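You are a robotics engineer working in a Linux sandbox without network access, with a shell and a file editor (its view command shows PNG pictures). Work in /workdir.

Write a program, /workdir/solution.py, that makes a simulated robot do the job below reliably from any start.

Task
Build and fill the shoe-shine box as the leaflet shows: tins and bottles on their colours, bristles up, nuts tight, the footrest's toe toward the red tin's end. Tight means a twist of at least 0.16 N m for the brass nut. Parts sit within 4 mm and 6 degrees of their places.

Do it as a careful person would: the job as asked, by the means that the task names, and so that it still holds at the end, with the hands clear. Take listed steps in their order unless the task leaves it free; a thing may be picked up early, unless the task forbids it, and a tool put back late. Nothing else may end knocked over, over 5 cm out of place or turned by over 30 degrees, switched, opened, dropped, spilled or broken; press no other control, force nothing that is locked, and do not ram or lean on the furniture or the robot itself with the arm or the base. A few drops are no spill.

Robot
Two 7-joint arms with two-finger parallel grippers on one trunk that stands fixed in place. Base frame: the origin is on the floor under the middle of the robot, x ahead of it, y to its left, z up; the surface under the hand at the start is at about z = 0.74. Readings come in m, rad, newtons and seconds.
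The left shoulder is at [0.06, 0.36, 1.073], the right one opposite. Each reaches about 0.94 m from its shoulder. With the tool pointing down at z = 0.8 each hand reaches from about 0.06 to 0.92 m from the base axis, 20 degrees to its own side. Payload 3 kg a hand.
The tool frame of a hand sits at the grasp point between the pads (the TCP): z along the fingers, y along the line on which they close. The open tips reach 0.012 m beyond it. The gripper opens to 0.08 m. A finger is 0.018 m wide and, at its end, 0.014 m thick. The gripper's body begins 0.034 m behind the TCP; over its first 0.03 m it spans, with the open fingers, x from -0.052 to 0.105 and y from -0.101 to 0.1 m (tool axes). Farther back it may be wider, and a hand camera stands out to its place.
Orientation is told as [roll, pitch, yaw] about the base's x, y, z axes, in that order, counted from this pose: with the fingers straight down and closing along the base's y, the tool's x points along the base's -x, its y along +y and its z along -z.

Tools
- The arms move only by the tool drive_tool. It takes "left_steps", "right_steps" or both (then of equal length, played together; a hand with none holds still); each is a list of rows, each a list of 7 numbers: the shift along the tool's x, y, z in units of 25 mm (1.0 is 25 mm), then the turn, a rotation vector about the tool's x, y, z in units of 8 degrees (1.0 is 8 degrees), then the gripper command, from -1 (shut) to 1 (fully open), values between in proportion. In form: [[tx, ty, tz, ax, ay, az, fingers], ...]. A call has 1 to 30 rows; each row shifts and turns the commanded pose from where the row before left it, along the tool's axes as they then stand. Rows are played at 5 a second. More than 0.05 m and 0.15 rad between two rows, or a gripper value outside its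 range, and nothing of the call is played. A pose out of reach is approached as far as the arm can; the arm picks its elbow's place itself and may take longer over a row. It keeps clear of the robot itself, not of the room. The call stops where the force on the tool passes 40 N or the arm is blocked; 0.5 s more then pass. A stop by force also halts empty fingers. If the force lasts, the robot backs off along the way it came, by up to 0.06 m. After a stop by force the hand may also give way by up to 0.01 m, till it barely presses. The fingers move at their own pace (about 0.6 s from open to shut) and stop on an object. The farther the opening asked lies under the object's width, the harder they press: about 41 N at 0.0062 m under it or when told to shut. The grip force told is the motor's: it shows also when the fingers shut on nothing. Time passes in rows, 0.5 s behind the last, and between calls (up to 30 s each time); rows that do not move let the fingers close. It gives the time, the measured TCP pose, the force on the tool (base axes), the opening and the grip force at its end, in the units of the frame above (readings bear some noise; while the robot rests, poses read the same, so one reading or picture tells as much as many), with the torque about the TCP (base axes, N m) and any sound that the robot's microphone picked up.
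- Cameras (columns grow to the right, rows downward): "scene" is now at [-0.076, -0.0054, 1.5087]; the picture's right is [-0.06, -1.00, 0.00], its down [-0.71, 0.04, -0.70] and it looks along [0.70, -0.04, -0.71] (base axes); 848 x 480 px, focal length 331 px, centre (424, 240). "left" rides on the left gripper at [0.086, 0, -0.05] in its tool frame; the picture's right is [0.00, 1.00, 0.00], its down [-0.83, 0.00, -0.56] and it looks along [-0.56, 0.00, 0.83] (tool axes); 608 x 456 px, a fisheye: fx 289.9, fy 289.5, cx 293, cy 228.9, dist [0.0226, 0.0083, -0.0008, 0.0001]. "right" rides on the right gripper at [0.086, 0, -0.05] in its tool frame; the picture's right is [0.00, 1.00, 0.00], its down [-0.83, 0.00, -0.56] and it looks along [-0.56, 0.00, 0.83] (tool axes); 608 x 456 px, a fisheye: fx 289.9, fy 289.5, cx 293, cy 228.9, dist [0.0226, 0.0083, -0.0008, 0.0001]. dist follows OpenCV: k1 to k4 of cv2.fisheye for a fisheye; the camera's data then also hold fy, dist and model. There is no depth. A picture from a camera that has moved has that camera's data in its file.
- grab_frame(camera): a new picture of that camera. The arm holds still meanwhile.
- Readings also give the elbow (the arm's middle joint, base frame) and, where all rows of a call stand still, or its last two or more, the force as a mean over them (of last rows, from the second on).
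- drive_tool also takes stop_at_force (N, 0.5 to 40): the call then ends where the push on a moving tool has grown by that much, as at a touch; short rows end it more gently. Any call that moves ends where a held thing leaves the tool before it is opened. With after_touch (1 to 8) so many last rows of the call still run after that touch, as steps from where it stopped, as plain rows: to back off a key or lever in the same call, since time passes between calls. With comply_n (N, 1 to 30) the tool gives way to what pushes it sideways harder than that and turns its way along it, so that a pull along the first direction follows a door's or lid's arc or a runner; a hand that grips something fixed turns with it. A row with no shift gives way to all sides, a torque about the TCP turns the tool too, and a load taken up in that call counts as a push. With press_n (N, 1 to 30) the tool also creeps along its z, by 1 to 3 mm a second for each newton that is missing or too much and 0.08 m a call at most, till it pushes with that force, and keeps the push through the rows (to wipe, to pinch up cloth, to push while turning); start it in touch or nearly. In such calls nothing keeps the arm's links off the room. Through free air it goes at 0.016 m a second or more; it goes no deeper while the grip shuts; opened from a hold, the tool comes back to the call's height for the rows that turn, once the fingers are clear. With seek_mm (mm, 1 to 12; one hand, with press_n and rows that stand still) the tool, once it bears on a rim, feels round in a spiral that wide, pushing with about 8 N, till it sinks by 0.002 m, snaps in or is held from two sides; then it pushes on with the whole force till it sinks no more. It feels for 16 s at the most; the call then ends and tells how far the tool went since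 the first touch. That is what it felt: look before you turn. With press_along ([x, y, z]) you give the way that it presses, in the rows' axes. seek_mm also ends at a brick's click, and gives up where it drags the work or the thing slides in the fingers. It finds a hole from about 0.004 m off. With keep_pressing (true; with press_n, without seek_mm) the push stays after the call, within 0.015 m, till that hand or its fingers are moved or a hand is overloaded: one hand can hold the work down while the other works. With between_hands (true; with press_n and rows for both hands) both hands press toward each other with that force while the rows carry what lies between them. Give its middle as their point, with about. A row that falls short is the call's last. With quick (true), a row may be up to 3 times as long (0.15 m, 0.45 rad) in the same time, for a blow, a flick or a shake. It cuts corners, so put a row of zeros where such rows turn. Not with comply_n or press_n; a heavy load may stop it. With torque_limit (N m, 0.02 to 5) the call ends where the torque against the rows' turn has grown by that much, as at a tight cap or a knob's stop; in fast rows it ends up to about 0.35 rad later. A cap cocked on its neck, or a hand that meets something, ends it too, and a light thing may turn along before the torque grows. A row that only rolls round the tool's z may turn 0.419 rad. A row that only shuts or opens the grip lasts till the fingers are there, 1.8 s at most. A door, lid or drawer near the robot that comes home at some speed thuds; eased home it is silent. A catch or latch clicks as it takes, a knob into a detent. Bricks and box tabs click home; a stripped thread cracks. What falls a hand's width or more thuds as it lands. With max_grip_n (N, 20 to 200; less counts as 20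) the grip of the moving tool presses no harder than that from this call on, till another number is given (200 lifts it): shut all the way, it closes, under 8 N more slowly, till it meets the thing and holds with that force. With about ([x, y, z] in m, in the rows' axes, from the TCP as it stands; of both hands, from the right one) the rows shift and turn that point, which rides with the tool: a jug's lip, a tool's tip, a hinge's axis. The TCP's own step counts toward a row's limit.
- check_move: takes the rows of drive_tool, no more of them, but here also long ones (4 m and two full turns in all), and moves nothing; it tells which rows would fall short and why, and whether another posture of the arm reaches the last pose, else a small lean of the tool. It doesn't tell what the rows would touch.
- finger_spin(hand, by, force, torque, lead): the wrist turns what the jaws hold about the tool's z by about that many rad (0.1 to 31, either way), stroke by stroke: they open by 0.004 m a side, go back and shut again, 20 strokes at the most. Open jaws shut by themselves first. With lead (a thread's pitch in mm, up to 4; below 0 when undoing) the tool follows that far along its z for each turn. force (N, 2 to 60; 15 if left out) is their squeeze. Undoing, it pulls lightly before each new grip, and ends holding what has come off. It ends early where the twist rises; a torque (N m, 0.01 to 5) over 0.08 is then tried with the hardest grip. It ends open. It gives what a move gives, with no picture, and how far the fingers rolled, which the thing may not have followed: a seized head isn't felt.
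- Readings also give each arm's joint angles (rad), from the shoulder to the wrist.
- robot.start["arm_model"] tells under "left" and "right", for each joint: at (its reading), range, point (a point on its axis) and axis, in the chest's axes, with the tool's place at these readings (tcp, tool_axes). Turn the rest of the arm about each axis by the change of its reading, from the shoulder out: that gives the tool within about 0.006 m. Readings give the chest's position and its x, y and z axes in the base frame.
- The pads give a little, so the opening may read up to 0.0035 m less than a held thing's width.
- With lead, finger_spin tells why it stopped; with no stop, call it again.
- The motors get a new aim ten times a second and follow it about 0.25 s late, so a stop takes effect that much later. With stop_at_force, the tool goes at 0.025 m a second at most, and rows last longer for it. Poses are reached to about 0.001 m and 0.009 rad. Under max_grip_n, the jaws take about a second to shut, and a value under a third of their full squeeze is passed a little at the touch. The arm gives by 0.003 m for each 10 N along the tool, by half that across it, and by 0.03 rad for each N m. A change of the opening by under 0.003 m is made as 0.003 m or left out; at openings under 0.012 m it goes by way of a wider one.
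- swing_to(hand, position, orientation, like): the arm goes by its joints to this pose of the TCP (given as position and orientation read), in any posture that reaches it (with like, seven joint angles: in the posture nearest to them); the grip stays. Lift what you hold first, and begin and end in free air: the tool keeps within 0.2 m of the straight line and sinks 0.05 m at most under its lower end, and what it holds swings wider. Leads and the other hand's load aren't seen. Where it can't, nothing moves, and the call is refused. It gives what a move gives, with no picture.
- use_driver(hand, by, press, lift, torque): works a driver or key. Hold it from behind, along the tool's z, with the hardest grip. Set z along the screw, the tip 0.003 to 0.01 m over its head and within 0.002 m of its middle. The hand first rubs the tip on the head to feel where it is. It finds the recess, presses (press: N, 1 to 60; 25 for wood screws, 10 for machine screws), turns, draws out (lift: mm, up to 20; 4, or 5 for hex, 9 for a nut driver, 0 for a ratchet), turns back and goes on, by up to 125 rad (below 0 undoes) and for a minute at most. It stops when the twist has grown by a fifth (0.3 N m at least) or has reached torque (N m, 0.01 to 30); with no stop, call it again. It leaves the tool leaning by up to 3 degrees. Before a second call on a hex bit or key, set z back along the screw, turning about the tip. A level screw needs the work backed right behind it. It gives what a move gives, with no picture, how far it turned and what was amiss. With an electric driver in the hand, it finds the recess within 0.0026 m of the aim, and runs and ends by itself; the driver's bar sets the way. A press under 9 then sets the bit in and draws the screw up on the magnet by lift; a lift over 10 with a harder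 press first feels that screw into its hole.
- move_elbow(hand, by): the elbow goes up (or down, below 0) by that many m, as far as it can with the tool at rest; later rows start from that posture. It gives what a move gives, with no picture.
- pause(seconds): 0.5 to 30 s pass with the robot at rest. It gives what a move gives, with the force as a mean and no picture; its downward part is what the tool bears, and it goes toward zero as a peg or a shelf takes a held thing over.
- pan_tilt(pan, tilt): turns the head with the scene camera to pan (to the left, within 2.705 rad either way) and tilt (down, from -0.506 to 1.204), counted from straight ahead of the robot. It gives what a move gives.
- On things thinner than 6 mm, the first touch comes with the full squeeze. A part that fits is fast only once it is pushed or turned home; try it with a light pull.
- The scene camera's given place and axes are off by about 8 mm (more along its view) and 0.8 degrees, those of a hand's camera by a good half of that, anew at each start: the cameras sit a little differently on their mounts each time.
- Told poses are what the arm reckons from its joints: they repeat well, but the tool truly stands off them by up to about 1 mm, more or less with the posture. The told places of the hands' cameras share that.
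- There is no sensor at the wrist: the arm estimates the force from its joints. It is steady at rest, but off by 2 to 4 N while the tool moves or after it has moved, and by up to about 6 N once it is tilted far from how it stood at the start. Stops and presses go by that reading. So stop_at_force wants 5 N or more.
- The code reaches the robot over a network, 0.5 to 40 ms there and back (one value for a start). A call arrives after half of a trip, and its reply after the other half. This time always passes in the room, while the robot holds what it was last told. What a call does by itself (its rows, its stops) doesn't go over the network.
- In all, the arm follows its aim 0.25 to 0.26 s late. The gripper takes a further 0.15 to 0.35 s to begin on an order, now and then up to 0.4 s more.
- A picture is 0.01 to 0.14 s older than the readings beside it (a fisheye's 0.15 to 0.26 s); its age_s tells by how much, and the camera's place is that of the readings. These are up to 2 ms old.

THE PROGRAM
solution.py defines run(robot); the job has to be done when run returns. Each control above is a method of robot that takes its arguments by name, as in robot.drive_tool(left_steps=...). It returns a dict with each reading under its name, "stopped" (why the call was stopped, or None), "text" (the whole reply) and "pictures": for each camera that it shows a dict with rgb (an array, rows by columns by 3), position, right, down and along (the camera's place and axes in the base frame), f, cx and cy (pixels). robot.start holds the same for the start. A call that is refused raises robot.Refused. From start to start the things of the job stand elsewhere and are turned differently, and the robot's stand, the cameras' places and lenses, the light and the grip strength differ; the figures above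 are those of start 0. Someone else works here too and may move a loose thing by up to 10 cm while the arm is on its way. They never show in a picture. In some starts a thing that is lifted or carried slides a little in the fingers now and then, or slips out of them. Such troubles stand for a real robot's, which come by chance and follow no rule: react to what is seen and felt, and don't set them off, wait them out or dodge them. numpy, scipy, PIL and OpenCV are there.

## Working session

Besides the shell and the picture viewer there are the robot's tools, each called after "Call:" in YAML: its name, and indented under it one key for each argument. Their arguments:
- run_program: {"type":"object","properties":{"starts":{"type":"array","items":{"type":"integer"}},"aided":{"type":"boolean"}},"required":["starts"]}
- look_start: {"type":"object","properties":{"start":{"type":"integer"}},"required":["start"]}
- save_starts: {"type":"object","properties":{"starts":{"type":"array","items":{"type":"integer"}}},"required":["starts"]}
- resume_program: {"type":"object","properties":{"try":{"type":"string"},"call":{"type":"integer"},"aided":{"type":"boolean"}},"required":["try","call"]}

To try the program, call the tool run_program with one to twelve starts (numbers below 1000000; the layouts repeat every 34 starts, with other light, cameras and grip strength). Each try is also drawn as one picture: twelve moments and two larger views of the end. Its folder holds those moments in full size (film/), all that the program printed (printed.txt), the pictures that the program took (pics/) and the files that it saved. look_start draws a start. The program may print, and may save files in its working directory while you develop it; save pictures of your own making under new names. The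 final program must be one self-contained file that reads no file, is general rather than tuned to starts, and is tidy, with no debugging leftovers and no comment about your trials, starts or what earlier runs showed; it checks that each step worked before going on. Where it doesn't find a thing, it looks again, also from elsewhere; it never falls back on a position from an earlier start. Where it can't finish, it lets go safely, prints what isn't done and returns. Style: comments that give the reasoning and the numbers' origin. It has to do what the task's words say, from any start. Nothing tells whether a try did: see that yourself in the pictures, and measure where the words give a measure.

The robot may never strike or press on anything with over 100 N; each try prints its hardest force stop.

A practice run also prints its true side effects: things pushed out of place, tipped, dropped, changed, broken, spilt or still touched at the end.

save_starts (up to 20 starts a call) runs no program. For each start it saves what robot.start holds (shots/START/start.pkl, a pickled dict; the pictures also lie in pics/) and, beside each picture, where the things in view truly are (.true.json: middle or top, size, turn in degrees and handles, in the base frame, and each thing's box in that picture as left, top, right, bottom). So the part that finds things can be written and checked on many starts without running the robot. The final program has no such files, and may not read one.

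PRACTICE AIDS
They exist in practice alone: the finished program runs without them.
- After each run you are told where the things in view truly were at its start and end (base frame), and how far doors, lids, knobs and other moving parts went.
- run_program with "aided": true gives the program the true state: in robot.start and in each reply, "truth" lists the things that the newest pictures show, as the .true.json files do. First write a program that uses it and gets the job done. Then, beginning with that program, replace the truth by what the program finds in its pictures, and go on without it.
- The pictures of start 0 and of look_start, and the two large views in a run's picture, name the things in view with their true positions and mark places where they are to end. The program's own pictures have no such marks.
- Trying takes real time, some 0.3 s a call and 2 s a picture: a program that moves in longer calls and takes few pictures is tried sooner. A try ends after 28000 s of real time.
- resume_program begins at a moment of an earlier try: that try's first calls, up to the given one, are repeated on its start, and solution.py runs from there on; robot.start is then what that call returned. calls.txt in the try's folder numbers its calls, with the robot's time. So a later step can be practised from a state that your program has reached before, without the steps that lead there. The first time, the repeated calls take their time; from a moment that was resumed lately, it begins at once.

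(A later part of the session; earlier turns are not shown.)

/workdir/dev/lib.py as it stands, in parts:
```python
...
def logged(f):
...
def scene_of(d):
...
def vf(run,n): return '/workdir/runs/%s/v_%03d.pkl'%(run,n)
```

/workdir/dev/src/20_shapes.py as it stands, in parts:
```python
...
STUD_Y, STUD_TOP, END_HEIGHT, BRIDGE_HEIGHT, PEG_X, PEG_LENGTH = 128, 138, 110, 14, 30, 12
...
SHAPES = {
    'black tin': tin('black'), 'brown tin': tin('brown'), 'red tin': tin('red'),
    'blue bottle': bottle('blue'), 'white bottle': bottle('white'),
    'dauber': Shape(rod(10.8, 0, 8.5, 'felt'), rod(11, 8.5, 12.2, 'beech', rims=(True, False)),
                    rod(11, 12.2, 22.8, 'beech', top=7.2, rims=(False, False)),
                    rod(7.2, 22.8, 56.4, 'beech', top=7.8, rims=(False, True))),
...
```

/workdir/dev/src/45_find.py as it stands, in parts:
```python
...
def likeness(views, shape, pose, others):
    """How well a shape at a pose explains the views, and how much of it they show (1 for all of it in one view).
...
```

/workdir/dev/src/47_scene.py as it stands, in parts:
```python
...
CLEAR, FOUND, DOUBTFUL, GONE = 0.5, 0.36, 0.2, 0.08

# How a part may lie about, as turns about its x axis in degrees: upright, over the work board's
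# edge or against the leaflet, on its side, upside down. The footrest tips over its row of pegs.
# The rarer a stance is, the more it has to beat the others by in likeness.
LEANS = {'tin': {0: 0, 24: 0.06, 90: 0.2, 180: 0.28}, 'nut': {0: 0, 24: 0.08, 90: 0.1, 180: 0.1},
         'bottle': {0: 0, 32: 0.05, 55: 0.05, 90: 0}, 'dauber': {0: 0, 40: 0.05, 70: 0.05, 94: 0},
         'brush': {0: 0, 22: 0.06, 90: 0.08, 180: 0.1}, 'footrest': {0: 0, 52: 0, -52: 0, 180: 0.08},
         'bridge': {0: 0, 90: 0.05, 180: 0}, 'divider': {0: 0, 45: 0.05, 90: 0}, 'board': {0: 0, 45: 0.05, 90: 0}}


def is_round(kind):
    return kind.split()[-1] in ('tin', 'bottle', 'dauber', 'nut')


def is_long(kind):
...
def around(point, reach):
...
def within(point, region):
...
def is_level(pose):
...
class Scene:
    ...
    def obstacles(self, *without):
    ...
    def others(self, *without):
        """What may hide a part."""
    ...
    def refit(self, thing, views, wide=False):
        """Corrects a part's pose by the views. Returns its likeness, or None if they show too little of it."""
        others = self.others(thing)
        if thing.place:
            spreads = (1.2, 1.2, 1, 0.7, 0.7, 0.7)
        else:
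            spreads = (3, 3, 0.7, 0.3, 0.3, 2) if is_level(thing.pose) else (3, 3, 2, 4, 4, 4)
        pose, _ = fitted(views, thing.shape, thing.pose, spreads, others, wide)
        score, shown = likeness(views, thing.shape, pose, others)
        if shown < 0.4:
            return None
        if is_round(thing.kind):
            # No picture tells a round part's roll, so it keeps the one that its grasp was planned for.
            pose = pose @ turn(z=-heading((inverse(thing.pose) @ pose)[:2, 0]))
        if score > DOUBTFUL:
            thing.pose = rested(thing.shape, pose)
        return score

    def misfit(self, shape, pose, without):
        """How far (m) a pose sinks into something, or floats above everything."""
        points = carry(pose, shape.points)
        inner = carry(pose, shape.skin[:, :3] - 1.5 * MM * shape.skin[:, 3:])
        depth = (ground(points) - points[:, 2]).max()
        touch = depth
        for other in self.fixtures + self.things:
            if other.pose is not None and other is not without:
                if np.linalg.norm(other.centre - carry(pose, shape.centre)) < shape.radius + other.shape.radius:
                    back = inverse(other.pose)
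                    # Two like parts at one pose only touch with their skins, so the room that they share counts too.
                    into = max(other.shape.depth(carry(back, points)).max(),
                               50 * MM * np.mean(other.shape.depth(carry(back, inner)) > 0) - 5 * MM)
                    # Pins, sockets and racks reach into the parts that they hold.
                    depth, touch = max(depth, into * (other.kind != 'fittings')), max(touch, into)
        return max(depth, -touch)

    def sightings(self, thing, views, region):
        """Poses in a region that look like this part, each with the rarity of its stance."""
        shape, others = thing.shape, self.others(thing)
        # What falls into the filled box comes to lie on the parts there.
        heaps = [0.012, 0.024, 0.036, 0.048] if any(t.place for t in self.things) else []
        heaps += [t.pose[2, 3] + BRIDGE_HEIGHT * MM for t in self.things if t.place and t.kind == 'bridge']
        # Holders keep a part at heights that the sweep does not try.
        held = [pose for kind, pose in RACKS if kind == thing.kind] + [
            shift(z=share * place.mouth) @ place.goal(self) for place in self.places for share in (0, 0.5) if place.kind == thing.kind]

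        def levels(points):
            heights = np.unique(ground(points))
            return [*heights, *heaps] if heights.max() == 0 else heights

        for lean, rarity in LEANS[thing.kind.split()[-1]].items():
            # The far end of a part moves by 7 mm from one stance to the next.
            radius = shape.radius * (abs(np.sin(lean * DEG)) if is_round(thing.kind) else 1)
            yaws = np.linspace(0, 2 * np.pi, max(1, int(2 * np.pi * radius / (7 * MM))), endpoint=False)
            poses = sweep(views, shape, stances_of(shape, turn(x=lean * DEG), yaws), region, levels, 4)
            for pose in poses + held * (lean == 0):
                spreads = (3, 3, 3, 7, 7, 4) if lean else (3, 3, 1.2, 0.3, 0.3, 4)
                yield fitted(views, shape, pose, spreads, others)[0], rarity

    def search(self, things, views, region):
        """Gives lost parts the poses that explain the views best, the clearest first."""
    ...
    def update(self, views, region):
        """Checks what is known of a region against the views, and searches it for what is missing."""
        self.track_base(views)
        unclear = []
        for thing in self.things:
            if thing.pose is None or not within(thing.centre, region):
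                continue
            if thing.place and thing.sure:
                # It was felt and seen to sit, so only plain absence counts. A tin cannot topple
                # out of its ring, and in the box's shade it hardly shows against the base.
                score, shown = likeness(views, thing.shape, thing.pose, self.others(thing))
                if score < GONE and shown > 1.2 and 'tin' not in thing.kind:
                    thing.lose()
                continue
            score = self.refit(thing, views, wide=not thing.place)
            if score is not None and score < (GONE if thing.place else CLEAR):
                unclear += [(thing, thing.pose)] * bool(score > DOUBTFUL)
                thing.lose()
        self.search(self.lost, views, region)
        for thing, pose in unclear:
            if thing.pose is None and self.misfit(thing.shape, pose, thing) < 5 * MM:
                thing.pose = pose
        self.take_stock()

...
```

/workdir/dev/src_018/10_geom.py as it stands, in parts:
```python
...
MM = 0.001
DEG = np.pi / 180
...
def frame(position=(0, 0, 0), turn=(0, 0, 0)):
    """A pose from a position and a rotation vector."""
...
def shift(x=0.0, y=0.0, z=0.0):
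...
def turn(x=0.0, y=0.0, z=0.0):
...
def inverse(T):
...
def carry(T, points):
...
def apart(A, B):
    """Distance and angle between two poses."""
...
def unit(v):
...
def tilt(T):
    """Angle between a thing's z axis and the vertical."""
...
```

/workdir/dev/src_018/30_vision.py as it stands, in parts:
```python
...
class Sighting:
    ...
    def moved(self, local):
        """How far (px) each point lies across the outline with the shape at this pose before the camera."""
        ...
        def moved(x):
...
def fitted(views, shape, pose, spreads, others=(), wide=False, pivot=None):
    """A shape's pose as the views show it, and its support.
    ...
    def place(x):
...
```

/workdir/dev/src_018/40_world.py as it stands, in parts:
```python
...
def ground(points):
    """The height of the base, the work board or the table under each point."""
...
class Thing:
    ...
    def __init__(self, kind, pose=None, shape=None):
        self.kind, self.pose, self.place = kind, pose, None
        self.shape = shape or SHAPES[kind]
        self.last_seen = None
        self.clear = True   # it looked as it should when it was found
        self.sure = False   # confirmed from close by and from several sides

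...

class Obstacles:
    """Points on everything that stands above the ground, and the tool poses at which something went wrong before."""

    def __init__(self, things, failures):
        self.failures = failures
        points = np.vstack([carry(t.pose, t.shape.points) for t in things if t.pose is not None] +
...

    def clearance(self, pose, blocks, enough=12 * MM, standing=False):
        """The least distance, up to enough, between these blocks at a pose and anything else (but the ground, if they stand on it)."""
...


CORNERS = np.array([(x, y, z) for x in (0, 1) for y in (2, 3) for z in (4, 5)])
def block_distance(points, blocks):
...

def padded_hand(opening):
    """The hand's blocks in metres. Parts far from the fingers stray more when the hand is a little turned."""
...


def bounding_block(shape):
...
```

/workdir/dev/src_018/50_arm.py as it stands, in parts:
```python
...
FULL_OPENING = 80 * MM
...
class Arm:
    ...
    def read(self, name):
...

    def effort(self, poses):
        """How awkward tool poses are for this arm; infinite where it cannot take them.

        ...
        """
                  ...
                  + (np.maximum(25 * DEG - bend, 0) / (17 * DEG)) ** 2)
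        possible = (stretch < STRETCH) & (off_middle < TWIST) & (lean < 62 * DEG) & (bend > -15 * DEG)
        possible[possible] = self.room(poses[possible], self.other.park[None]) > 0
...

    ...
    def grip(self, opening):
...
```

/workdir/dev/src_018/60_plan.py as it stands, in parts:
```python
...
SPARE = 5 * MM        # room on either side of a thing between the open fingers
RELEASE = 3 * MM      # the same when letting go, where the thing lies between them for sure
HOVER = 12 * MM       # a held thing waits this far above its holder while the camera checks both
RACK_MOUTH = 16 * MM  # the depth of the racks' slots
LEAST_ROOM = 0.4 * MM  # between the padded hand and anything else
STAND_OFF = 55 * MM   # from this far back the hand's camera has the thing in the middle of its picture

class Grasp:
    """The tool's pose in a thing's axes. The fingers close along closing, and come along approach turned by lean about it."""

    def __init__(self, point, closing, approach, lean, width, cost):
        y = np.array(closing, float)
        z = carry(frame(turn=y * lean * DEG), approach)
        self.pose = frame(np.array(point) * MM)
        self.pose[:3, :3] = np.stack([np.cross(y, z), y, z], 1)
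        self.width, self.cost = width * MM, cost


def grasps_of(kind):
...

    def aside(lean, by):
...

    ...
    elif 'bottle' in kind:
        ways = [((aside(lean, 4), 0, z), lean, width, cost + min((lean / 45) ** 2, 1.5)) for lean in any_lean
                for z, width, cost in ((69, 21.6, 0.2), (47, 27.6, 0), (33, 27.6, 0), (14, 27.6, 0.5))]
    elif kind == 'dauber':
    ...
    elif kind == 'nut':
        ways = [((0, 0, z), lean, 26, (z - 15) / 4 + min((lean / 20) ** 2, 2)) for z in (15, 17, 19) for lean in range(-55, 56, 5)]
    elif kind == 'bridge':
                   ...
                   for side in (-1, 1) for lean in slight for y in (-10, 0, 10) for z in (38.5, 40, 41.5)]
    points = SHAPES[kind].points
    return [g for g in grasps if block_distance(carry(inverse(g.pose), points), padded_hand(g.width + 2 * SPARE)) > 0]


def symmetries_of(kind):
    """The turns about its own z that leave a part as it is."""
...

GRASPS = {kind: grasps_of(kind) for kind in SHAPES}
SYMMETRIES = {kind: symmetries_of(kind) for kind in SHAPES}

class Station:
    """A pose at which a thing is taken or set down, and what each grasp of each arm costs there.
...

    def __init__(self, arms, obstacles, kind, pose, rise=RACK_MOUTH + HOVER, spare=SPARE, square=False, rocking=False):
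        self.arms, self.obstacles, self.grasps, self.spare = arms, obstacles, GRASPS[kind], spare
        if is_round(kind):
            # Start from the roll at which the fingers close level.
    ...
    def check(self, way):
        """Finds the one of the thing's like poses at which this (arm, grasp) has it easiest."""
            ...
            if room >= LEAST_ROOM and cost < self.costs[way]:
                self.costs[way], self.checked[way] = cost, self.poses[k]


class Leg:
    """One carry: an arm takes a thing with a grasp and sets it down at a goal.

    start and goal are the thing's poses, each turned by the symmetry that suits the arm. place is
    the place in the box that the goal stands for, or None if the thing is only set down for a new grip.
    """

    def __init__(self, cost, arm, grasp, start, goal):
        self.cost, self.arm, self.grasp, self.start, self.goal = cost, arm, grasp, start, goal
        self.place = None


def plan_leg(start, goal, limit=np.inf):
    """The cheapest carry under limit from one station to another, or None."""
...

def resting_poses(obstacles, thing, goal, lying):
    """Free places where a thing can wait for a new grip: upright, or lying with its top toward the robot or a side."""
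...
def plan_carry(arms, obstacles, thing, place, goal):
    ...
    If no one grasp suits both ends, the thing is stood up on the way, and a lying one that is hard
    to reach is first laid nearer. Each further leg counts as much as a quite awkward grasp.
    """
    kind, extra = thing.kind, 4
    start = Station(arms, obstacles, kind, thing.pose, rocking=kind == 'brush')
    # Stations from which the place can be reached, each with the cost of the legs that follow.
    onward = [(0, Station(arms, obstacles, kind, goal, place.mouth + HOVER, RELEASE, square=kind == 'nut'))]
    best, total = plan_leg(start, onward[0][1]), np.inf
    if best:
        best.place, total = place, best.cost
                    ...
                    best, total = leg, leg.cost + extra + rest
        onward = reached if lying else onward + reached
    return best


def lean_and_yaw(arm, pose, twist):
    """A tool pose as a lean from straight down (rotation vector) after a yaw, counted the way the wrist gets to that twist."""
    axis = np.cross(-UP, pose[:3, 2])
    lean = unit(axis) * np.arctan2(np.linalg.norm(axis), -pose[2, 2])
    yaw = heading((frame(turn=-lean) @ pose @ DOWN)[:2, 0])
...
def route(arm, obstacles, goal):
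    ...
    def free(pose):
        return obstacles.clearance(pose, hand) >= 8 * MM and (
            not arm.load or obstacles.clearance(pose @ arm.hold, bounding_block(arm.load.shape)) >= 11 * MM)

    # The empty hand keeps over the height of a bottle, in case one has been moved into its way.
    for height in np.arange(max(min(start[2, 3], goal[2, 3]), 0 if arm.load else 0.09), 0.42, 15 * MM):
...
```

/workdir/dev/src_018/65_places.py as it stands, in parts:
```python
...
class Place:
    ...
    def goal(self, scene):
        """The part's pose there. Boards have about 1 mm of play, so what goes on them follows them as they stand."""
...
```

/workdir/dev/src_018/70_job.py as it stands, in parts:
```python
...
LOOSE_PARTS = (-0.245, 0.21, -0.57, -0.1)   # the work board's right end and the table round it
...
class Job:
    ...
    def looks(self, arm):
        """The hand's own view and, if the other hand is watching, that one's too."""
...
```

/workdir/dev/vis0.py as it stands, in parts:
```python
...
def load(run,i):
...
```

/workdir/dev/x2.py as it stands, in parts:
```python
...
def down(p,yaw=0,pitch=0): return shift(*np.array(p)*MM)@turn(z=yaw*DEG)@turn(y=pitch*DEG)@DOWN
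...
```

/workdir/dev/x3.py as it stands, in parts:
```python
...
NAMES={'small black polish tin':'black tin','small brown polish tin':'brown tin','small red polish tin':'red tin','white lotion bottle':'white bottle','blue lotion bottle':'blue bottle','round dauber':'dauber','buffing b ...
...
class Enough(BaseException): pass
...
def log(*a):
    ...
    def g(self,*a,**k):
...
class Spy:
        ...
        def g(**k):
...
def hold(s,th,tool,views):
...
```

```bash
cd /workdir/dev; python3 - <<'E'
def sub(f,a,b,n=1):
    s=open(f).read(); assert s.count(a)>=1,(f,a); open(f,'w').write(s.replace(a,b,n))
s=open('src/47_scene.py').read()
a=s.index('    def misfit('); b=s.index('    def sightings(')
s=s[:a]+'''    def misfit(self, shape, pose, without):
        """How far (m) a pose is from one in which a part could rest: sunk into something, afloat, or about to topple."""
        points, centre = carry(pose, shape.points), carry(pose, shape.centre)
        inner = carry(pose, shape.skin[:, :3] - 1.5 * MM * shape.skin[:, 3:])
        touch = ground(points) - points[:, 2]
        depth = touch.max()
        for other in self.fixtures + self.things:
            if other.pose is not None and other is not without:
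                if np.linalg.norm(other.centre - centre) < shape.radius + other.shape.radius:
                    back = inverse(other.pose)
                    into = other.shape.depth(carry(back, points))
                    touch = np.maximum(touch, into)
                    # Pins, sockets and racks reach into the parts that they hold. Two like parts at
                    # one pose only touch with their skins, so the room that they share counts too.
                    if other.kind != 'fittings':
                        depth = max(depth, into.max(), 50 * MM * np.mean(other.shape.depth(carry(back, inner)) > 0) - 5 * MM)
        # Its middle has to lie over the points on which it bears, or nearly does.
        bearing = cv2.convexHull(np.float32(points[touch > min(touch.max(), 0) - 3.5 * MM, :2] / MM))
        overhang = -cv2.pointPolygonTest(bearing, tuple(centre[:2] / MM), True) * MM
        return max(depth, -touch.max(), min(overhang, 8 * MM))

'''+s[b:]
open('src/47_scene.py','w').write(s)
E
cat > t41.py <<'E'
# search regression: every survey and review of the logged runs, with all loose small things in the region lost
from holds import *
import sys
def cases(runs):
    for run in runs:
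        L=open('/workdir/runs/%s/log.txt'%run).read().split('\n'); looks=[]; pend=None; first=True
        for l in L:
            w=l.split()
            if len(w)<3: continue
            if w[2]=='look': looks.append(int(w[3]))
            if w[2]=='found' and first: first=False; yield run,looks[-4:],LOOSE_PARTS
            if w[2]=='review': pend=(len(looks),np.array(l.split('[')[1].split(']')[0].split(),float)/1000,float(w[-2]))
            elif pend and w[2]=='look' and len(looks)==pend[0]+3:
                if abs(pend[1][1])>.16 or abs(pend[1][0])>.11: yield run,looks[-3:],around(pend[1],pend[2])
                pend=None
if __name__=='__main__':
  runs=[r for r in sorted(os.listdir('/workdir/runs')) if r.startswith(tuple(sys.argv[2:] or ('013','014','018'))) and os.path.exists(vf(r,12))]
  for run,ns,region in list(cases(runs))[int(sys.argv[1])::2]:
    vs=[logged(vf(run,n)) for n in ns]; views=[v for v,_ in vs]; d=vs[-1][1]
    if not d['truth'] or d.get('B') is None: continue
    sc=scene_of(d); T={}
    for _,dd in vs:
        for t in dd['truth'] or []:
            if t['name'] in NAMES: T[t['name'],tuple(np.round(np.array(t['centre'])*100))]=(NAMES[t['name']],carry(inverse(d['B']),t['centre']),t.get('tilt'))
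    for t in sc.things:
        if t.pose is not None and not t.place and within(t.centre,region) and not is_long(t.kind): t.pose=None
    lost=sc.lost; sc.search(lost,views,region); out=[]
    for t in lost:
        c=[x for x in T.values() if x[0]==t.kind and within(x[1],region)]
        if t.pose is None:
            if len(c)>sum(o.kind==t.kind and o.pose is not None and within(o.centre,region) for o in sc.things): out.append('MISS %s %s'%(t.kind,[((x[1]*1000).round(),x[2]) for x in c]))
            continue
        c=[x for x in T.values() if x[0]==t.kind]
        if not c: out.append('GHOST '+t.kind); continue
        k,q,tl=min(c,key=lambda x:np.linalg.norm(x[1]-t.centre)); e=(t.centre-q)*1000
        bad=np.linalg.norm(e)>3.5 or abs(tilt(t.pose)/DEG-tl)>5; m=sc.misfit(t.shape,t.pose,t)*1000
        if bad or m>3 or 4<tl<85 or tl>100: out.append('%s%s e%.1f t%.0f/%s l%.2f m%.1f'%('BAD ' if bad else '',t.kind,np.linalg.norm(e),tilt(t.pose)/DEG,tl,likeness(views,t.shape,t.pose,sc.others(t))[0],m))
    print(run,ns[0],' | '.join(out),flush=True)
E
python3 - <<'E'
s=open('/workdir/dev/src/47_scene.py').read()
a=s.index("# How a part may lie about"); b=s.index("def is_round")
s=s[:a]+'''# How a part may lie about, as turns about its x axis in degrees: upright, over the work board's
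# edge or against the leaflet, on its side, upside down. The footrest tips over its row of pegs.
# The rarer a stance is, the more it has to beat the others by in likeness.
LEANS = {'tin': {0: 0, 22: 0.02, 90: 0.2, 180: 0.28}, 'nut': {0: 0, 24: 0.04, 90: 0.1, 180: 0.1},
         'bottle': {0: 0, 32: 0.03, 55: 0.03, 90: 0}, 'dauber': {0: 0, 40: 0.03, 70: 0.03, 94: 0},
         'brush': {0: 0, 22: 0.03, 90: 0.08, 180: 0.1}, 'footrest': {0: 0, 52: 0, -52: 0, 180: 0.08},
         'bridge': {0: 0, 90: 0.05}, 'divider': {0: 0, 45: 0.05, 90: 0}, 'board': {0: 0, 45: 0.05, 90: 0}}


'''+s[b:]
open('/workdir/dev/src/47_scene.py','w').write(s)
E
export OMP_NUM_THREADS=1 OPENBLAS_NUM_THREADS=1; time (python3 t41.py 0 > o0.txt & python3 t41.py 1 > o1.txt; wait); sort o0.txt o1.txt | awk 'NF>2'; cat o0.txt o1.txt | wc -l
```

```text
Still running in the background as job /tmp/bash_jobs.1000/b11ba3fd86d7 (pid 7815).
```

```bash
cd /workdir/dev; cat /tmp/bash_jobs.1000/b11ba3fd86d7/rc /tmp/bash_jobs.1000/b11ba3fd86d7/stderr 2>/dev/null; pgrep -af t41; sort o0.txt o1.txt | awk 'NF>2' | cut -c1-220; cat o0.txt o1.txt | wc -l
```

```text
0

real	14m54.710s
user	27m40.395s
sys	1m6.333s
013_start0 102 MISS black tin [(array([-46., 304.,  12.]), 0)] | BAD brown tin e7.4 t15/0 l0.43 m2.1 | MISS red tin [(array([-32., 159.,  12.]), 0)] | MISS nut [(array([ 10., 108., 133.]), 0)] | MISS nut [(array([ 10., 1
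013_start0 105 BAD white bottle e435.1 t94/0 l0.36 m1.1
013_start0 108 BAD brush e278.8 t104/0 l0.29 m3.8
013_start0 144 BAD black tin e16.1 t0/0 l0.36 m0.0 | BAD brown tin e9.3 t18/0 l0.44 m0.0 | MISS red tin [(array([-32., 159.,  12.]), 0)]
013_start0 147 MISS white bottle [(array([ 31., 326.,  40.]), 0)] | MISS blue bottle [(array([ 35., 280.,  40.]), 0)]
013_start0 159 BAD brush e279.0 t104/0 l0.26 m3.6
013_start0 177 BAD black tin e16.1 t0/0 l0.38 m0.0 | BAD brown tin e7.8 t10/0 l0.46 m3.2 | MISS red tin [(array([-32., 159.,  12.]), 0)] | MISS bridge [(array([ -2., 235., 118.]), 0)]
013_start0 180 MISS white bottle [(array([ 31., 326.,  40.]), 0)] | MISS blue bottle [(array([ 35., 280.,  40.]), 0)] | MISS bridge [(array([ -2., 235., 118.]), 0)]
013_start0 204 MISS blue bottle [(array([ 35., 280.,  40.]), 0)] | BAD bridge e151.5 t0/0 l0.31 m2.0
013_start0 207 MISS black tin [(array([-46., 304.,  12.]), 0)] | MISS brown tin [(array([-39., 231.,  12.]), 0)] | MISS red tin [(array([-32., 159.,  12.]), 0)]
013_start0 228 MISS black tin [(array([-46., 304.,  12.]), 0)] | BAD brown tin e15.0 t0/0 l0.36 m0.0 | MISS red tin [(array([-32., 159.,  12.]), 0)] | MISS white bottle [(array([ 31., 326.,  40.]), 0)] | MISS blue bottle
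013_start0 231 BAD black tin e15.8 t0/0 l0.37 m0.0 | BAD brown tin e15.0 t0/0 l0.38 m0.0 | MISS red tin [(array([-32., 159.,  12.]), 0)] | MISS bridge [(array([ -2., 235., 118.]), 0)]
013_start0 261 MISS white bottle [(array([ 31., 326.,  40.]), 0)] | MISS blue bottle [(array([ 35., 280.,  40.]), 0)] | MISS brush [(array([ 40., 171.,  17.]), 0)] | BAD bridge e164.9 t0/0 l0.38 m-1.0
013_start0 264 MISS black tin [(array([-46., 304.,  12.]), 0)] | BAD brown tin e15.1 t0/0 l0.38 m1.1 | MISS red tin [(array([-32., 159.,  12.]), 0)] | BAD bridge e126.7 t99/0 l0.37 m-0.0
013_start0 279 BAD brush e778.6 t172/0 l0.36 m0.0
013_start0 282 BAD brush e785.5 t163/0 l0.49 m0.0
013_start0 285 MISS black tin [(array([-46., 304.,  12.]), 0)] | MISS brown tin [(array([-39., 231.,  12.]), 0)] | MISS white bottle [(array([ 31., 326.,  40.]), 0)] | MISS blue bottle [(array([ 35., 280.,  40.]), 0)]
013_start0 288 BAD black tin e15.7 t0/0 l0.37 m0.0 | BAD brown tin e15.0 t0/0 l0.39 m0.0 | MISS red tin [(array([-32., 159.,  12.]), 0)] | MISS bridge [(array([ -2., 235., 118.]), 0)]
013_start0 309 BAD white bottle e471.5 t91/0 l0.52 m6.2 | BAD divider e276.8 t0/0 l0.37 m0.2
013_start0 312 MISS white bottle [(array([ 31., 326.,  40.]), 0)] | MISS blue bottle [(array([ 35., 280.,  40.]), 0)] | BAD bridge e164.6 t0/0 l0.38 m-0.7
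013_start0 315 MISS black tin [(array([-46., 304.,  12.]), 0)] | BAD brown tin e15.5 t0/0 l0.40 m0.0 | MISS red tin [(array([-32., 159.,  12.]), 0)] | MISS bridge [(array([ -2., 235., 118.]), 0)]
013_start0 333 BAD brush e784.2 t163/0 l0.48 m0.0
013_start0 84 MISS nut [(array([ 10., 108., 133.]), 0)] | MISS nut [(array([ 10., 108., 133.]), 0)]
013_start0 87 BAD black tin e15.9 t0/0 l0.43 m2.1 | BAD brown tin e14.5 t0/0 l0.45 m1.3 | MISS red tin [(array([-32., 159.,  12.]), 0)] | MISS nut [(array([ 10., 108., 133.]), 0)] | MISS nut [(array([ 10., 108., 133.]), 
013_start0 93 MISS nut [(array([ 10., 108., 133.]), 0)] | MISS nut [(array([ 10., 108., 133.]), 0)]
013_start0 96 MISS nut [(array([ 10., 108., 133.]), 0)] | MISS nut [(array([ 10., 108., 133.]), 0)]
013_start0 99 MISS blue bottle [(array([ 35., 280.,  40.]), 0)] | MISS brush [(array([ 40., 171.,  17.]), 0)] | MISS nut [(array([ 10., 108., 133.]), 0)] | MISS nut [(array([ 10., 108., 133.]), 0)] | BAD bridge e162.3 t0
013_start22 9 BAD brush e6.6 t29/19 l0.33 m2.0
013_start6 9 footrest e1.1 t57/58 l0.78 m0.0
014_start40 119 MISS brown tin [(array([-36.,   1.,  12.]), 0)]
014_start40 152 MISS brown tin [(array([-36.,   1.,  12.]), 0)]
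014_start40 164 MISS brown tin [(array([-36.,   1.,  12.]), 0)]
014_start40 176 MISS brown tin [(array([-36.,   1.,  12.]), 0)]
014_start40 188 MISS brown tin [(array([-36.,   1.,  12.]), 0)]
014_start40 200 MISS brown tin [(array([-36.,   1.,  12.]), 0)]
014_start40 9 footrest e1.4 t57/58 l0.73 m0.0
014_start46 45 white bottle e1.3 t45/46 l0.49 m0.0
014_start46 9 white bottle e1.5 t49/46 l0.66 m1.8
014_start61 19 black tin e1.4 t25/25 l0.67 m0.0
014_start61 27 black tin e1.3 t25/25 l0.73 m0.0
014_start61 9 black tin e1.2 t23/25 l0.69 m0.0
018_start41 9 footrest e0.7 t58/57 l0.57 m0.0
018_start44 9 BAD white bottle e3.7 t91/90 l0.77 m0.3
018_start50 43 white bottle e1.9 t52/53 l0.56 m0.0
018_start50 9 white bottle e1.8 t51/53 l0.68 m0.0 | footrest e1.0 t49/50 l0.55 m0.0
018_start62 24 black tin e2.3 t20/17 l0.59 m0.0
018_start62 9 black tin e1.7 t28/24 l0.67 m0.0
018_start95 14 MISS red tin [(array([ -35., -398.,   -3.]), 180)]
018_start95 17 black tin e1.6 t24/25 l0.65 m0.3
018_start95 20 MISS red tin [(array([ -35., -398.,   -3.]), 180)]
018_start95 47 MISS red tin [(array([ -35., -398.,   -3.]), 180)]
018_start95 50 black tin e1.9 t25/25 l0.61 m0.0
018_start95 53 MISS red tin [(array([ -35., -398.,   -3.]), 180)]
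018_start95 9 BAD black tin e5.8 t27/25 l0.57 m4.9 | BAD white bottle e4.6 t90/90 l0.78 m0.9
173
```

```bash
cd /workdir/dev; cat > ed.py <<'E'
def sub(f,a,b,n=1):
    f='/workdir/dev/src/'+f; s=open(f).read(); assert s.count(a)>=1,(f,a); open(f,'w').write(s.replace(a,b,n))
def span(f,a,b,new):
    f='/workdir/dev/src/'+f; s=open(f).read(); i=s.index(a); j=s.index(b,i) if b else len(s); open(f,'w').write(s[:i]+new+s[j:])
E
python3 - <<'E'
from ed import *
# world
span('40_world.py','        self.last_seen = None','class Obstacles','''        self.last_seen = self.last_place = None
        self.clear = True      # it looked as it should when it was found
        self.sure = False      # confirmed from close by and from several sides
        self.dropped = False   # it may have fallen, and so may lie any way up
        # Once in its place it is not doubted. A tin cannot topple out of its ring, and hardly shows in the box's shade.
        self.trusted = 'tin' in kind

    @property
    def centre(self):
        return carry(self.pose, self.shape.centre)

    def lose(self):
        self.last_seen, self.last_place = self.centre, self.place
        self.pose, self.place, self.sure = None, None, False


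''')
sub('40_world.py','''def padded_hand(''','''def blocks_apart(one, other, pose):
    """The least gap between two sets of blocks, the other at this pose in the axes of the one."""

    def gaps(fixed, moved, pose):
        corners = carry(pose, moved[:, CORNERS])
        return np.maximum(fixed[:, None, ::2] - corners.max(1), corners.min(1) - fixed[:, None, 1::2]).max(-1)

    return np.maximum(gaps(one, other, pose), gaps(other, one, inverse(pose)).T).min()


def padded_hand(''')
# scene
span('47_scene.py','''        others = self.others(thing)
        if thing.place:''','''        if shown < 0.4:''','''        others, guesses = self.others(thing), [thing.pose]
        if thing.place:
            spreads = (1.2, 1.2, 1, 0.7, 0.7, 0.7)
            if thing.kind == 'nut' and not thing.place.tight:
                guesses = [shift(z=height * MM) @ thing.place.goal(self) for height in (0, 3, 6)]
        else:
            spreads = (3, 3, 0.7, 0.3, 0.3, 2) if is_level(thing.pose) else (3, 3, 2, 4, 4, 4)
        poses = [fitted(views, thing.shape, guess, spreads, others, wide)[0] for guess in guesses]
        (score, shown), pose = max([(likeness(views, thing.shape, pose, others), pose) for pose in poses], key=lambda found: found[0])
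''')
sub('47_scene.py','''    def misfit(''','''    def seems_gone(self, thing, views, least_shown):
        """Whether a part that was felt and seen to sit in its place is plainly not there."""
        score, shown = likeness(views, thing.shape, thing.pose, self.others(thing))
        return score < GONE and shown > least_shown and not thing.trusted

    def misfit(''')
span('47_scene.py','''                # It was felt and seen to sit, so only''','''                    thing.lose()''','''                if self.seems_gone(thing, views, 1.2):
''')
sub('47_scene.py','''                yield fitted(views, shape, pose, spreads, others)[0], rarity
''','''                pose = fitted(views, shape, pose, spreads, others)[0]
                # That a part has left its place takes plain proof.
                strayed = thing.last_place and apart(pose, thing.last_place.goal(self))[0] > 5 * MM
                yield pose, rarity * (0.2 if thing.dropped else 1) + 0.1 * bool(strayed)
''')
# arm
sub('50_arm.py','def effort(self, poses):','def effort(self, poses, steepest=STEEPEST):')
sub('50_arm.py','(lean < 62 * DEG)','(lean < steepest)')
sub('50_arm.py','BALLS = ','STEEPEST = 62 * DEG  # the most that a hand leans near the table; farther, its wrist comes down on things\nBALLS = ')
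# plan
sub('60_plan.py','HOVER = 12 * MM       # a held thing waits this far above its holder while the camera checks both','SLIDE = 12 * MM       # a held thing may have slid this far down in the fingers since it was seen\nHOVER = SLIDE + 5 * MM   # it waits this far above its holder while the cameras check both')
sub('60_plan.py','''                for z, width, cost in ((69, 21.6, 0.2), (47''','''                for z, width, cost in ((73.5 if abs(lean) < 65 else 69, 21.6, 0.4), (47''')
sub('60_plan.py','''        ways = [((aside(lean, 4), 0, z)''','''        # Fingers on the cap have to stay clear of the shoulder, which they would wedge down.
        ways = [((aside(lean, 4), 0, z)''')
sub('60_plan.py','(z - 15) / 4 + min((lean / 20) ** 2, 2))','(z - 15) / 3 + min((lean / 20) ** 2, 2))')
span('60_plan.py','''    points = SHAPES[kind].points
    return [g''','def symmetries_of','''    if kind == 'end board':
        # Lying flat it is too wide for the fingers, and only its stud can be had.
        grasps += [Grasp((0, side * (7.5 + lean / 12), 124 + lean / 6), (1, 0, 0), (0, -side, 0), side * lean, 5.6, 6, pivots=True)
                   for side in (-1, 1) for lean in (0, 10, 20, 30, 35)]
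    return fitting(kind, grasps)


def turning_grasps_of(kind):
    """Further ways to hold a part, for when it lies on its side or upside down and has to be handed over."""
    leans, half = range(-30, 31, 15), SHAPES[kind].high / MM / (1, 1, 2)
    # From below: points, and the width across y. From a side: places along x, how far short of the middle, and the width along z.
    below, beside = {
        'tin': (([(0, 0, 3), (0, 0, 7)], 51.5), ([0], (12, 20), 22.3)),
        'nut': (([(0, 0, 1), (0, 0, 2.5)], 26), ([0], (1.5, 4), 16)),
        'brush': (([(x, 0, z) for x in (-30, -15, 0, 15, 30) for z in (2, 8)], 27.5), ((-32, -20, 0, 20, 32), (1, 5), 32.4)),
        'footrest': (([(x, 0, 3) for x in (-15, 0, 15)], 15), None),
        'bridge': (None, (range(-60, 61, 30), (0, 12), BRIDGE_HEIGHT)),
        'divider': (None, (range(-60, 61, 15), (6, 10.3), 2 * half[2])),
        'side board': (None, (range(-60, 61, 15), (6, 10.3), 2 * half[2]))}.get('tin' if 'tin' in kind else kind, (None, None))
    ways = []
    if below:
        ways += [(point, (0, 1, 0), (0, 0, 1), below[1]) for point in below[0]]
    if beside:
        ways += [((x, side * short, beside[2] / 2), (0, 0, 1), (0, -side, 0), beside[2])
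                 for x in beside[0] for short in beside[1] for side in (-1, 1)]
    return fitting(kind, [Grasp(point, np.multiply(closing, way_round), approach, lean, width,
                                np.sum(np.square(point[:2])) / 40 ** 2 + (lean / 25) ** 2)
                          for point, closing, approach, width in ways for way_round in (-1, 1) for lean in leans])


def fitting(kind, grasps):
    """The grasps in which the open hand is clear of the part itself."""
    points = SHAPES[kind].points
    return [g for g in grasps if block_distance(carry(inverse(g.pose), points), padded_hand(g.width + 2 * SPARE)) > 0]


''')
sub('60_plan.py','''turned by lean about it."""

    def __init__(self, point, closing, approach, lean, width, cost):''','''turned by lean about it.

    A thing that is held far from its middle pivots: it may swing down as it is lifted.
    """

    def __init__(self, point, closing, approach, lean, width, cost, pivots=False):''')
sub('60_plan.py','self.width, self.cost = width * MM, cost','self.width, self.cost, self.pivots = width * MM, cost, pivots')
sub('60_plan.py','SYMMETRIES = {','TURNING_GRASPS = {kind: turning_grasps_of(kind) for kind in SHAPES}\nSYMMETRIES = {')
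sub('60_plan.py','''spare=SPARE, square=False, rocking=False):
        self.arms, self.obstacles, self.grasps, self.spare = arms, obstacles, GRASPS[kind], spare
''','''spare=SPARE, square=False, rocking=False, grasps=None):
        self.arms, self.obstacles, self.grasps, self.spare = arms, obstacles, grasps or GRASPS[kind], spare
''')
sub('60_plan.py','''                self.costs[way], self.checked[way] = cost, self.poses[k]
''','''                self.costs[way], self.checked[way] = cost, self.poses[k]

    def cheapest(self, arm, count):
        """Up to count of the cheapest ways for one arm, as (cost, grasp, the thing's pose)."""
        rank, found = self.arms.index(arm), []
        own = np.array([grasp.cost for grasp in self.grasps])
        while len(found) < count and np.isfinite((costs := self.costs[rank] + own).min()):
            way = rank, costs.argmin()
            if way in self.checked:
                found.append((costs.min(), self.grasps[way[1]], self.checked[way]))
                own[way[1]] = np.inf
            else:
                self.check(way)
        return found
''')
sub('60_plan.py','''or None if the thing is only set down for a new grip.
    """''','''or None if the thing is only set down for a new grip.
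    If another leg follows as then, the goal lies in the air, where the other hand takes the thing over.
    """''')
sub('60_plan.py','''        self.place = None


def plan_leg''','''        self.place = self.then = None


def plan_leg''')
sub('60_plan.py','''def resting_poses(''','''def swept_hand(width):
    """The room that a hand needs to come along its fingers, open, and to shut on this width."""
    shut, open_ = padded_hand(width), padded_hand(width + 2 * SPARE)
    return np.where(np.arange(6) % 2, np.maximum(shut, open_), np.minimum(shut, open_)) - [0, 0, 0, 0, CLEAR_OFF, 0]


def meeting(giver, obstacles, give, take):
    """The easiest pose in the air for a thing on which two hands have these poses, and its cost.

    The hands come each from its own side, over the work board's middle, and as low as there is room for them.
    """
    line = unit(take[:3, 2] - give[:3, 2]) * giver.sign
    aside = unit(np.cross(line, np.eye(3)[abs(line).argmin()]))
    axes = frame((give[:3, 3] + take[:3, 3]) / 2)
    axes[:3, :3] = np.stack([aside, line, np.cross(aside, line)], 1)
    hand = padded_hand(FULL_OPENING)
    for height in (0.16, 0.2, 0.24, 0.28):
        poses = shift(-0.1, 0, height) @ MEETING_TURNS @ inverse(axes)
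        efforts = sum(arm.effort(poses @ grasp @ shift(z=-back), 95 * DEG) / 4
                      for arm, grasp in ((giver, give), (giver.other, take)) for back in (0, CLEAR_OFF))
        for k in np.argsort(efforts)[:3]:
            if np.isfinite(efforts[k]) and all(obstacles.clearance(poses[k] @ grasp @ shift(z=-back), hand, 30 * MM) >= 30 * MM
                                               for grasp in (give, take) for back in (0, CLEAR_OFF)):
                return efforts[k], poses[k]
    return np.inf, None


def plan_hand_over(start, goal, symmetries, limit=np.inf):
    """The cheapest carry under limit from one station to another with a change of hands on the way, or None."""
    pairs = [(first[0] + second[0], giver, first, second) for giver in start.arms
             for first, second in itertools.product(start.cheapest(giver, 20), goal.cheapest(giver.other, 60))]
    best = None
    for cost, giver, (_, give, taken), (_, take, set_down) in sorted(pairs, key=lambda pair: pair[0]):
        if cost + 1.5 > limit:
            break
        hands = swept_hand(give.width), swept_hand(take.width)
        room, like = max([(blocks_apart(*hands, inverse(give.pose) @ like @ take.pose), like) for like in symmetries], key=lambda way: way[0])
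        # The two arms disagree by up to 2 mm, and more room is better in case the thing slides.
        cost += 2 * max(1 - room / SLIDE, 0) ** 2
        if room > 2 * MM and cost + 1.5 < limit:
            effort, pose = meeting(giver, start.obstacles, give.pose, like @ take.pose)
            if cost + effort < limit:
                limit = cost + effort
                best = Leg(limit, giver, give, taken, pose)
                best.then = Leg(0, giver.other, take, pose @ like, set_down)
    return best


def resting_poses(''')
sub('60_plan.py','''STAND_OFF = 55''','''CLEAR_OFF = 0.16      # from this far back a hand goes its way without regard to the other one
STAND_OFF = 55''')
sub('60_plan.py','''def swept_hand(''','''MEETING_TURNS = np.array([turn(z=yaw * DEG) @ turn(x=slope * DEG) @ turn(y=roll * DEG)
                          for yaw in (-20, 0, 20) for slope in (-20, 0, 20) for roll in range(0, 360, 15)])


def swept_hand(''')
sub('60_plan.py','''        onward = reached if lying else onward + reached
    return best
''','''        onward = reached if lying else onward + reached
    if not best and tilt(thing.pose) > 30 * DEG:
        start = Station(arms, obstacles, kind, thing.pose, grasps=GRASPS[kind] + TURNING_GRASPS[kind])
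        for rest, station in [(0, end)] + [(extra, station) for station in stations(False)[:4]]:
            if leg := plan_hand_over(start, station, SYMMETRIES[kind], total - rest):
                best, total, leg.then.place = leg, leg.cost + rest, place if station is end else None
    return best
''')
sub('60_plan.py','''    onward = [(0, Station(arms, obstacles, kind, goal, place.mouth + HOVER, RELEASE, square=kind == 'nut'))]
    best, total = plan_leg(start, onward[0][1]), np.inf
''','''    onward = [(0, end)]
    best, total = plan_leg(start, end), np.inf
''')
sub('60_plan.py','''    # Stations from which the place''','''    end = Station(arms, obstacles, kind, goal, place.mouth + HOVER, RELEASE, square=kind == 'nut')
    # Stations from which the place''')
sub('60_plan.py','''Each further leg counts as much as a quite awkward grasp.
''','''Each further leg counts as much as a quite awkward grasp. What
    no one hand can turn the right way up is handed from one to the other.
''')
span('60_plan.py','''        return obstacles.clearance(pose, hand) >= 8 * MM and (''','''    # The empty hand keeps''','''        return obstacles.clearance(pose, hand) >= 8 * MM and (not arm.load or all(
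            obstacles.clearance(shift(z=-down) @ pose @ arm.hold, bounding_block(arm.load.shape)) >= 9 * MM for down in (0, SLIDE)))

''')
E
cat t21.py
```

```text
from lib import *
from lay import things
class FR: start={'left_position':[0,0,0],'left_orientation':[0,0,0],'right_position':[0,0,0],'right_orientation':[0,0,0],'left_finger_gap':.03,'right_finger_gap':.03}
def world(i):
    tr=things(i); c=[t for t in tr if t['name']=='bridge board'][0]['centre']; B=shift(c[0]+.16,c[1],.767)
    A=[Arm(FR,s) for s in ('right','left')]
    for a in A: a.box=B
    A[0].other,A[1].other=A[::-1]
    sc=Scene(); sc.leaflet.pose=shift(.165,0.03,-.026)
    f=glob.glob(f'/workdir/dev/s_*start{i}.pkl')
    if f:
        P,sc.leaflet.pose=pickle.load(open(f[0],'rb'))
        for t,(k,T) in zip(sc.things,P): t.pose=rested(t.shape,T)
        return A,sc,B
    for t in tr:
        k=NAMES[t['name']]; c=carry(inverse(B),t['centre'])+(0,0,.001)
        if any(w.kind==k and w.pose is not None and np.linalg.norm(w.centre-c)<.006 for w in sc.things): continue
        w=[w for w in sc.things if w.kind==k and w.pose is None][0]
        R=turn(z=t['yaw']*DEG)
        if t['tilt']>80: R=turn(y=t['tilt']*DEG) if c[0]>.1 else turn(x=t['tilt']*DEG)
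        w.pose=frame(c)@R@frame(-w.shape.centre)
        if t['tilt']>80: sc.leaflet.pose=shift(.18,0.08,-.026)
    return A,sc,B
if __name__=='__main__':
  for i in map(int,sys.argv[1:]):
    A,sc,B=world(i); t=time.time(); out=[]; worst=0
    for step in leaflet_steps():
        while P:=[p for p in step if not p.filler(sc)]:
            t1=time.time(); place,th,L=choose_leg(A,sc,P); worst=max(worst,time.time()-t1)
            if not L or len(out)>12: out.append(f'{place.kind}: NONE!!!'); th=[w for w in sc.things if w.kind==place.kind and not w.place][0]; th.pose=place.goal(sc); th.place=place; continue
            g=L.grasp.pose
            if L.cost>3.5 or not L.place or tilt(th.pose)>.2: out.append(f"{th.kind}:{L.arm.side[0]} {L.cost:.1f} t{tilt(th.pose)/DEG:.0f} g{(g[:3,3]*1000).round().astype(int).tolist()} l{np.arccos(-g[2,2])/DEG:.0f} b{L.arm.posture(L.start@g)[2]/DEG:.0f},{L.arm.posture(L.goal@g)[2]/DEG:.0f}"+('' if L.place else f' via{(L.goal[:2,3]*1000).round()} t{tilt(L.goal)/DEG:.0f}'))
            a=L.arm; a.told_aim=a.box@shift(z=.03)@L.start@g; a.load,a.hold,a.opening=th,inverse(g),0
            a.reading={**a.reading,a.side+'_joint angles':[0]*6+[a.sign*a.posture(a.aim)[1]]}
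            route(a,sc.obstacles(th),shift(z=(place.mouth if L.place else RACK_MOUTH)+HOVER)@L.goal@g)
            th.pose=L.goal; th.place=L.place
    print(i,B[:2,3],'%.0fs max %.0f'%(time.time()-t,worst),' | '.join(out),flush=True)
```

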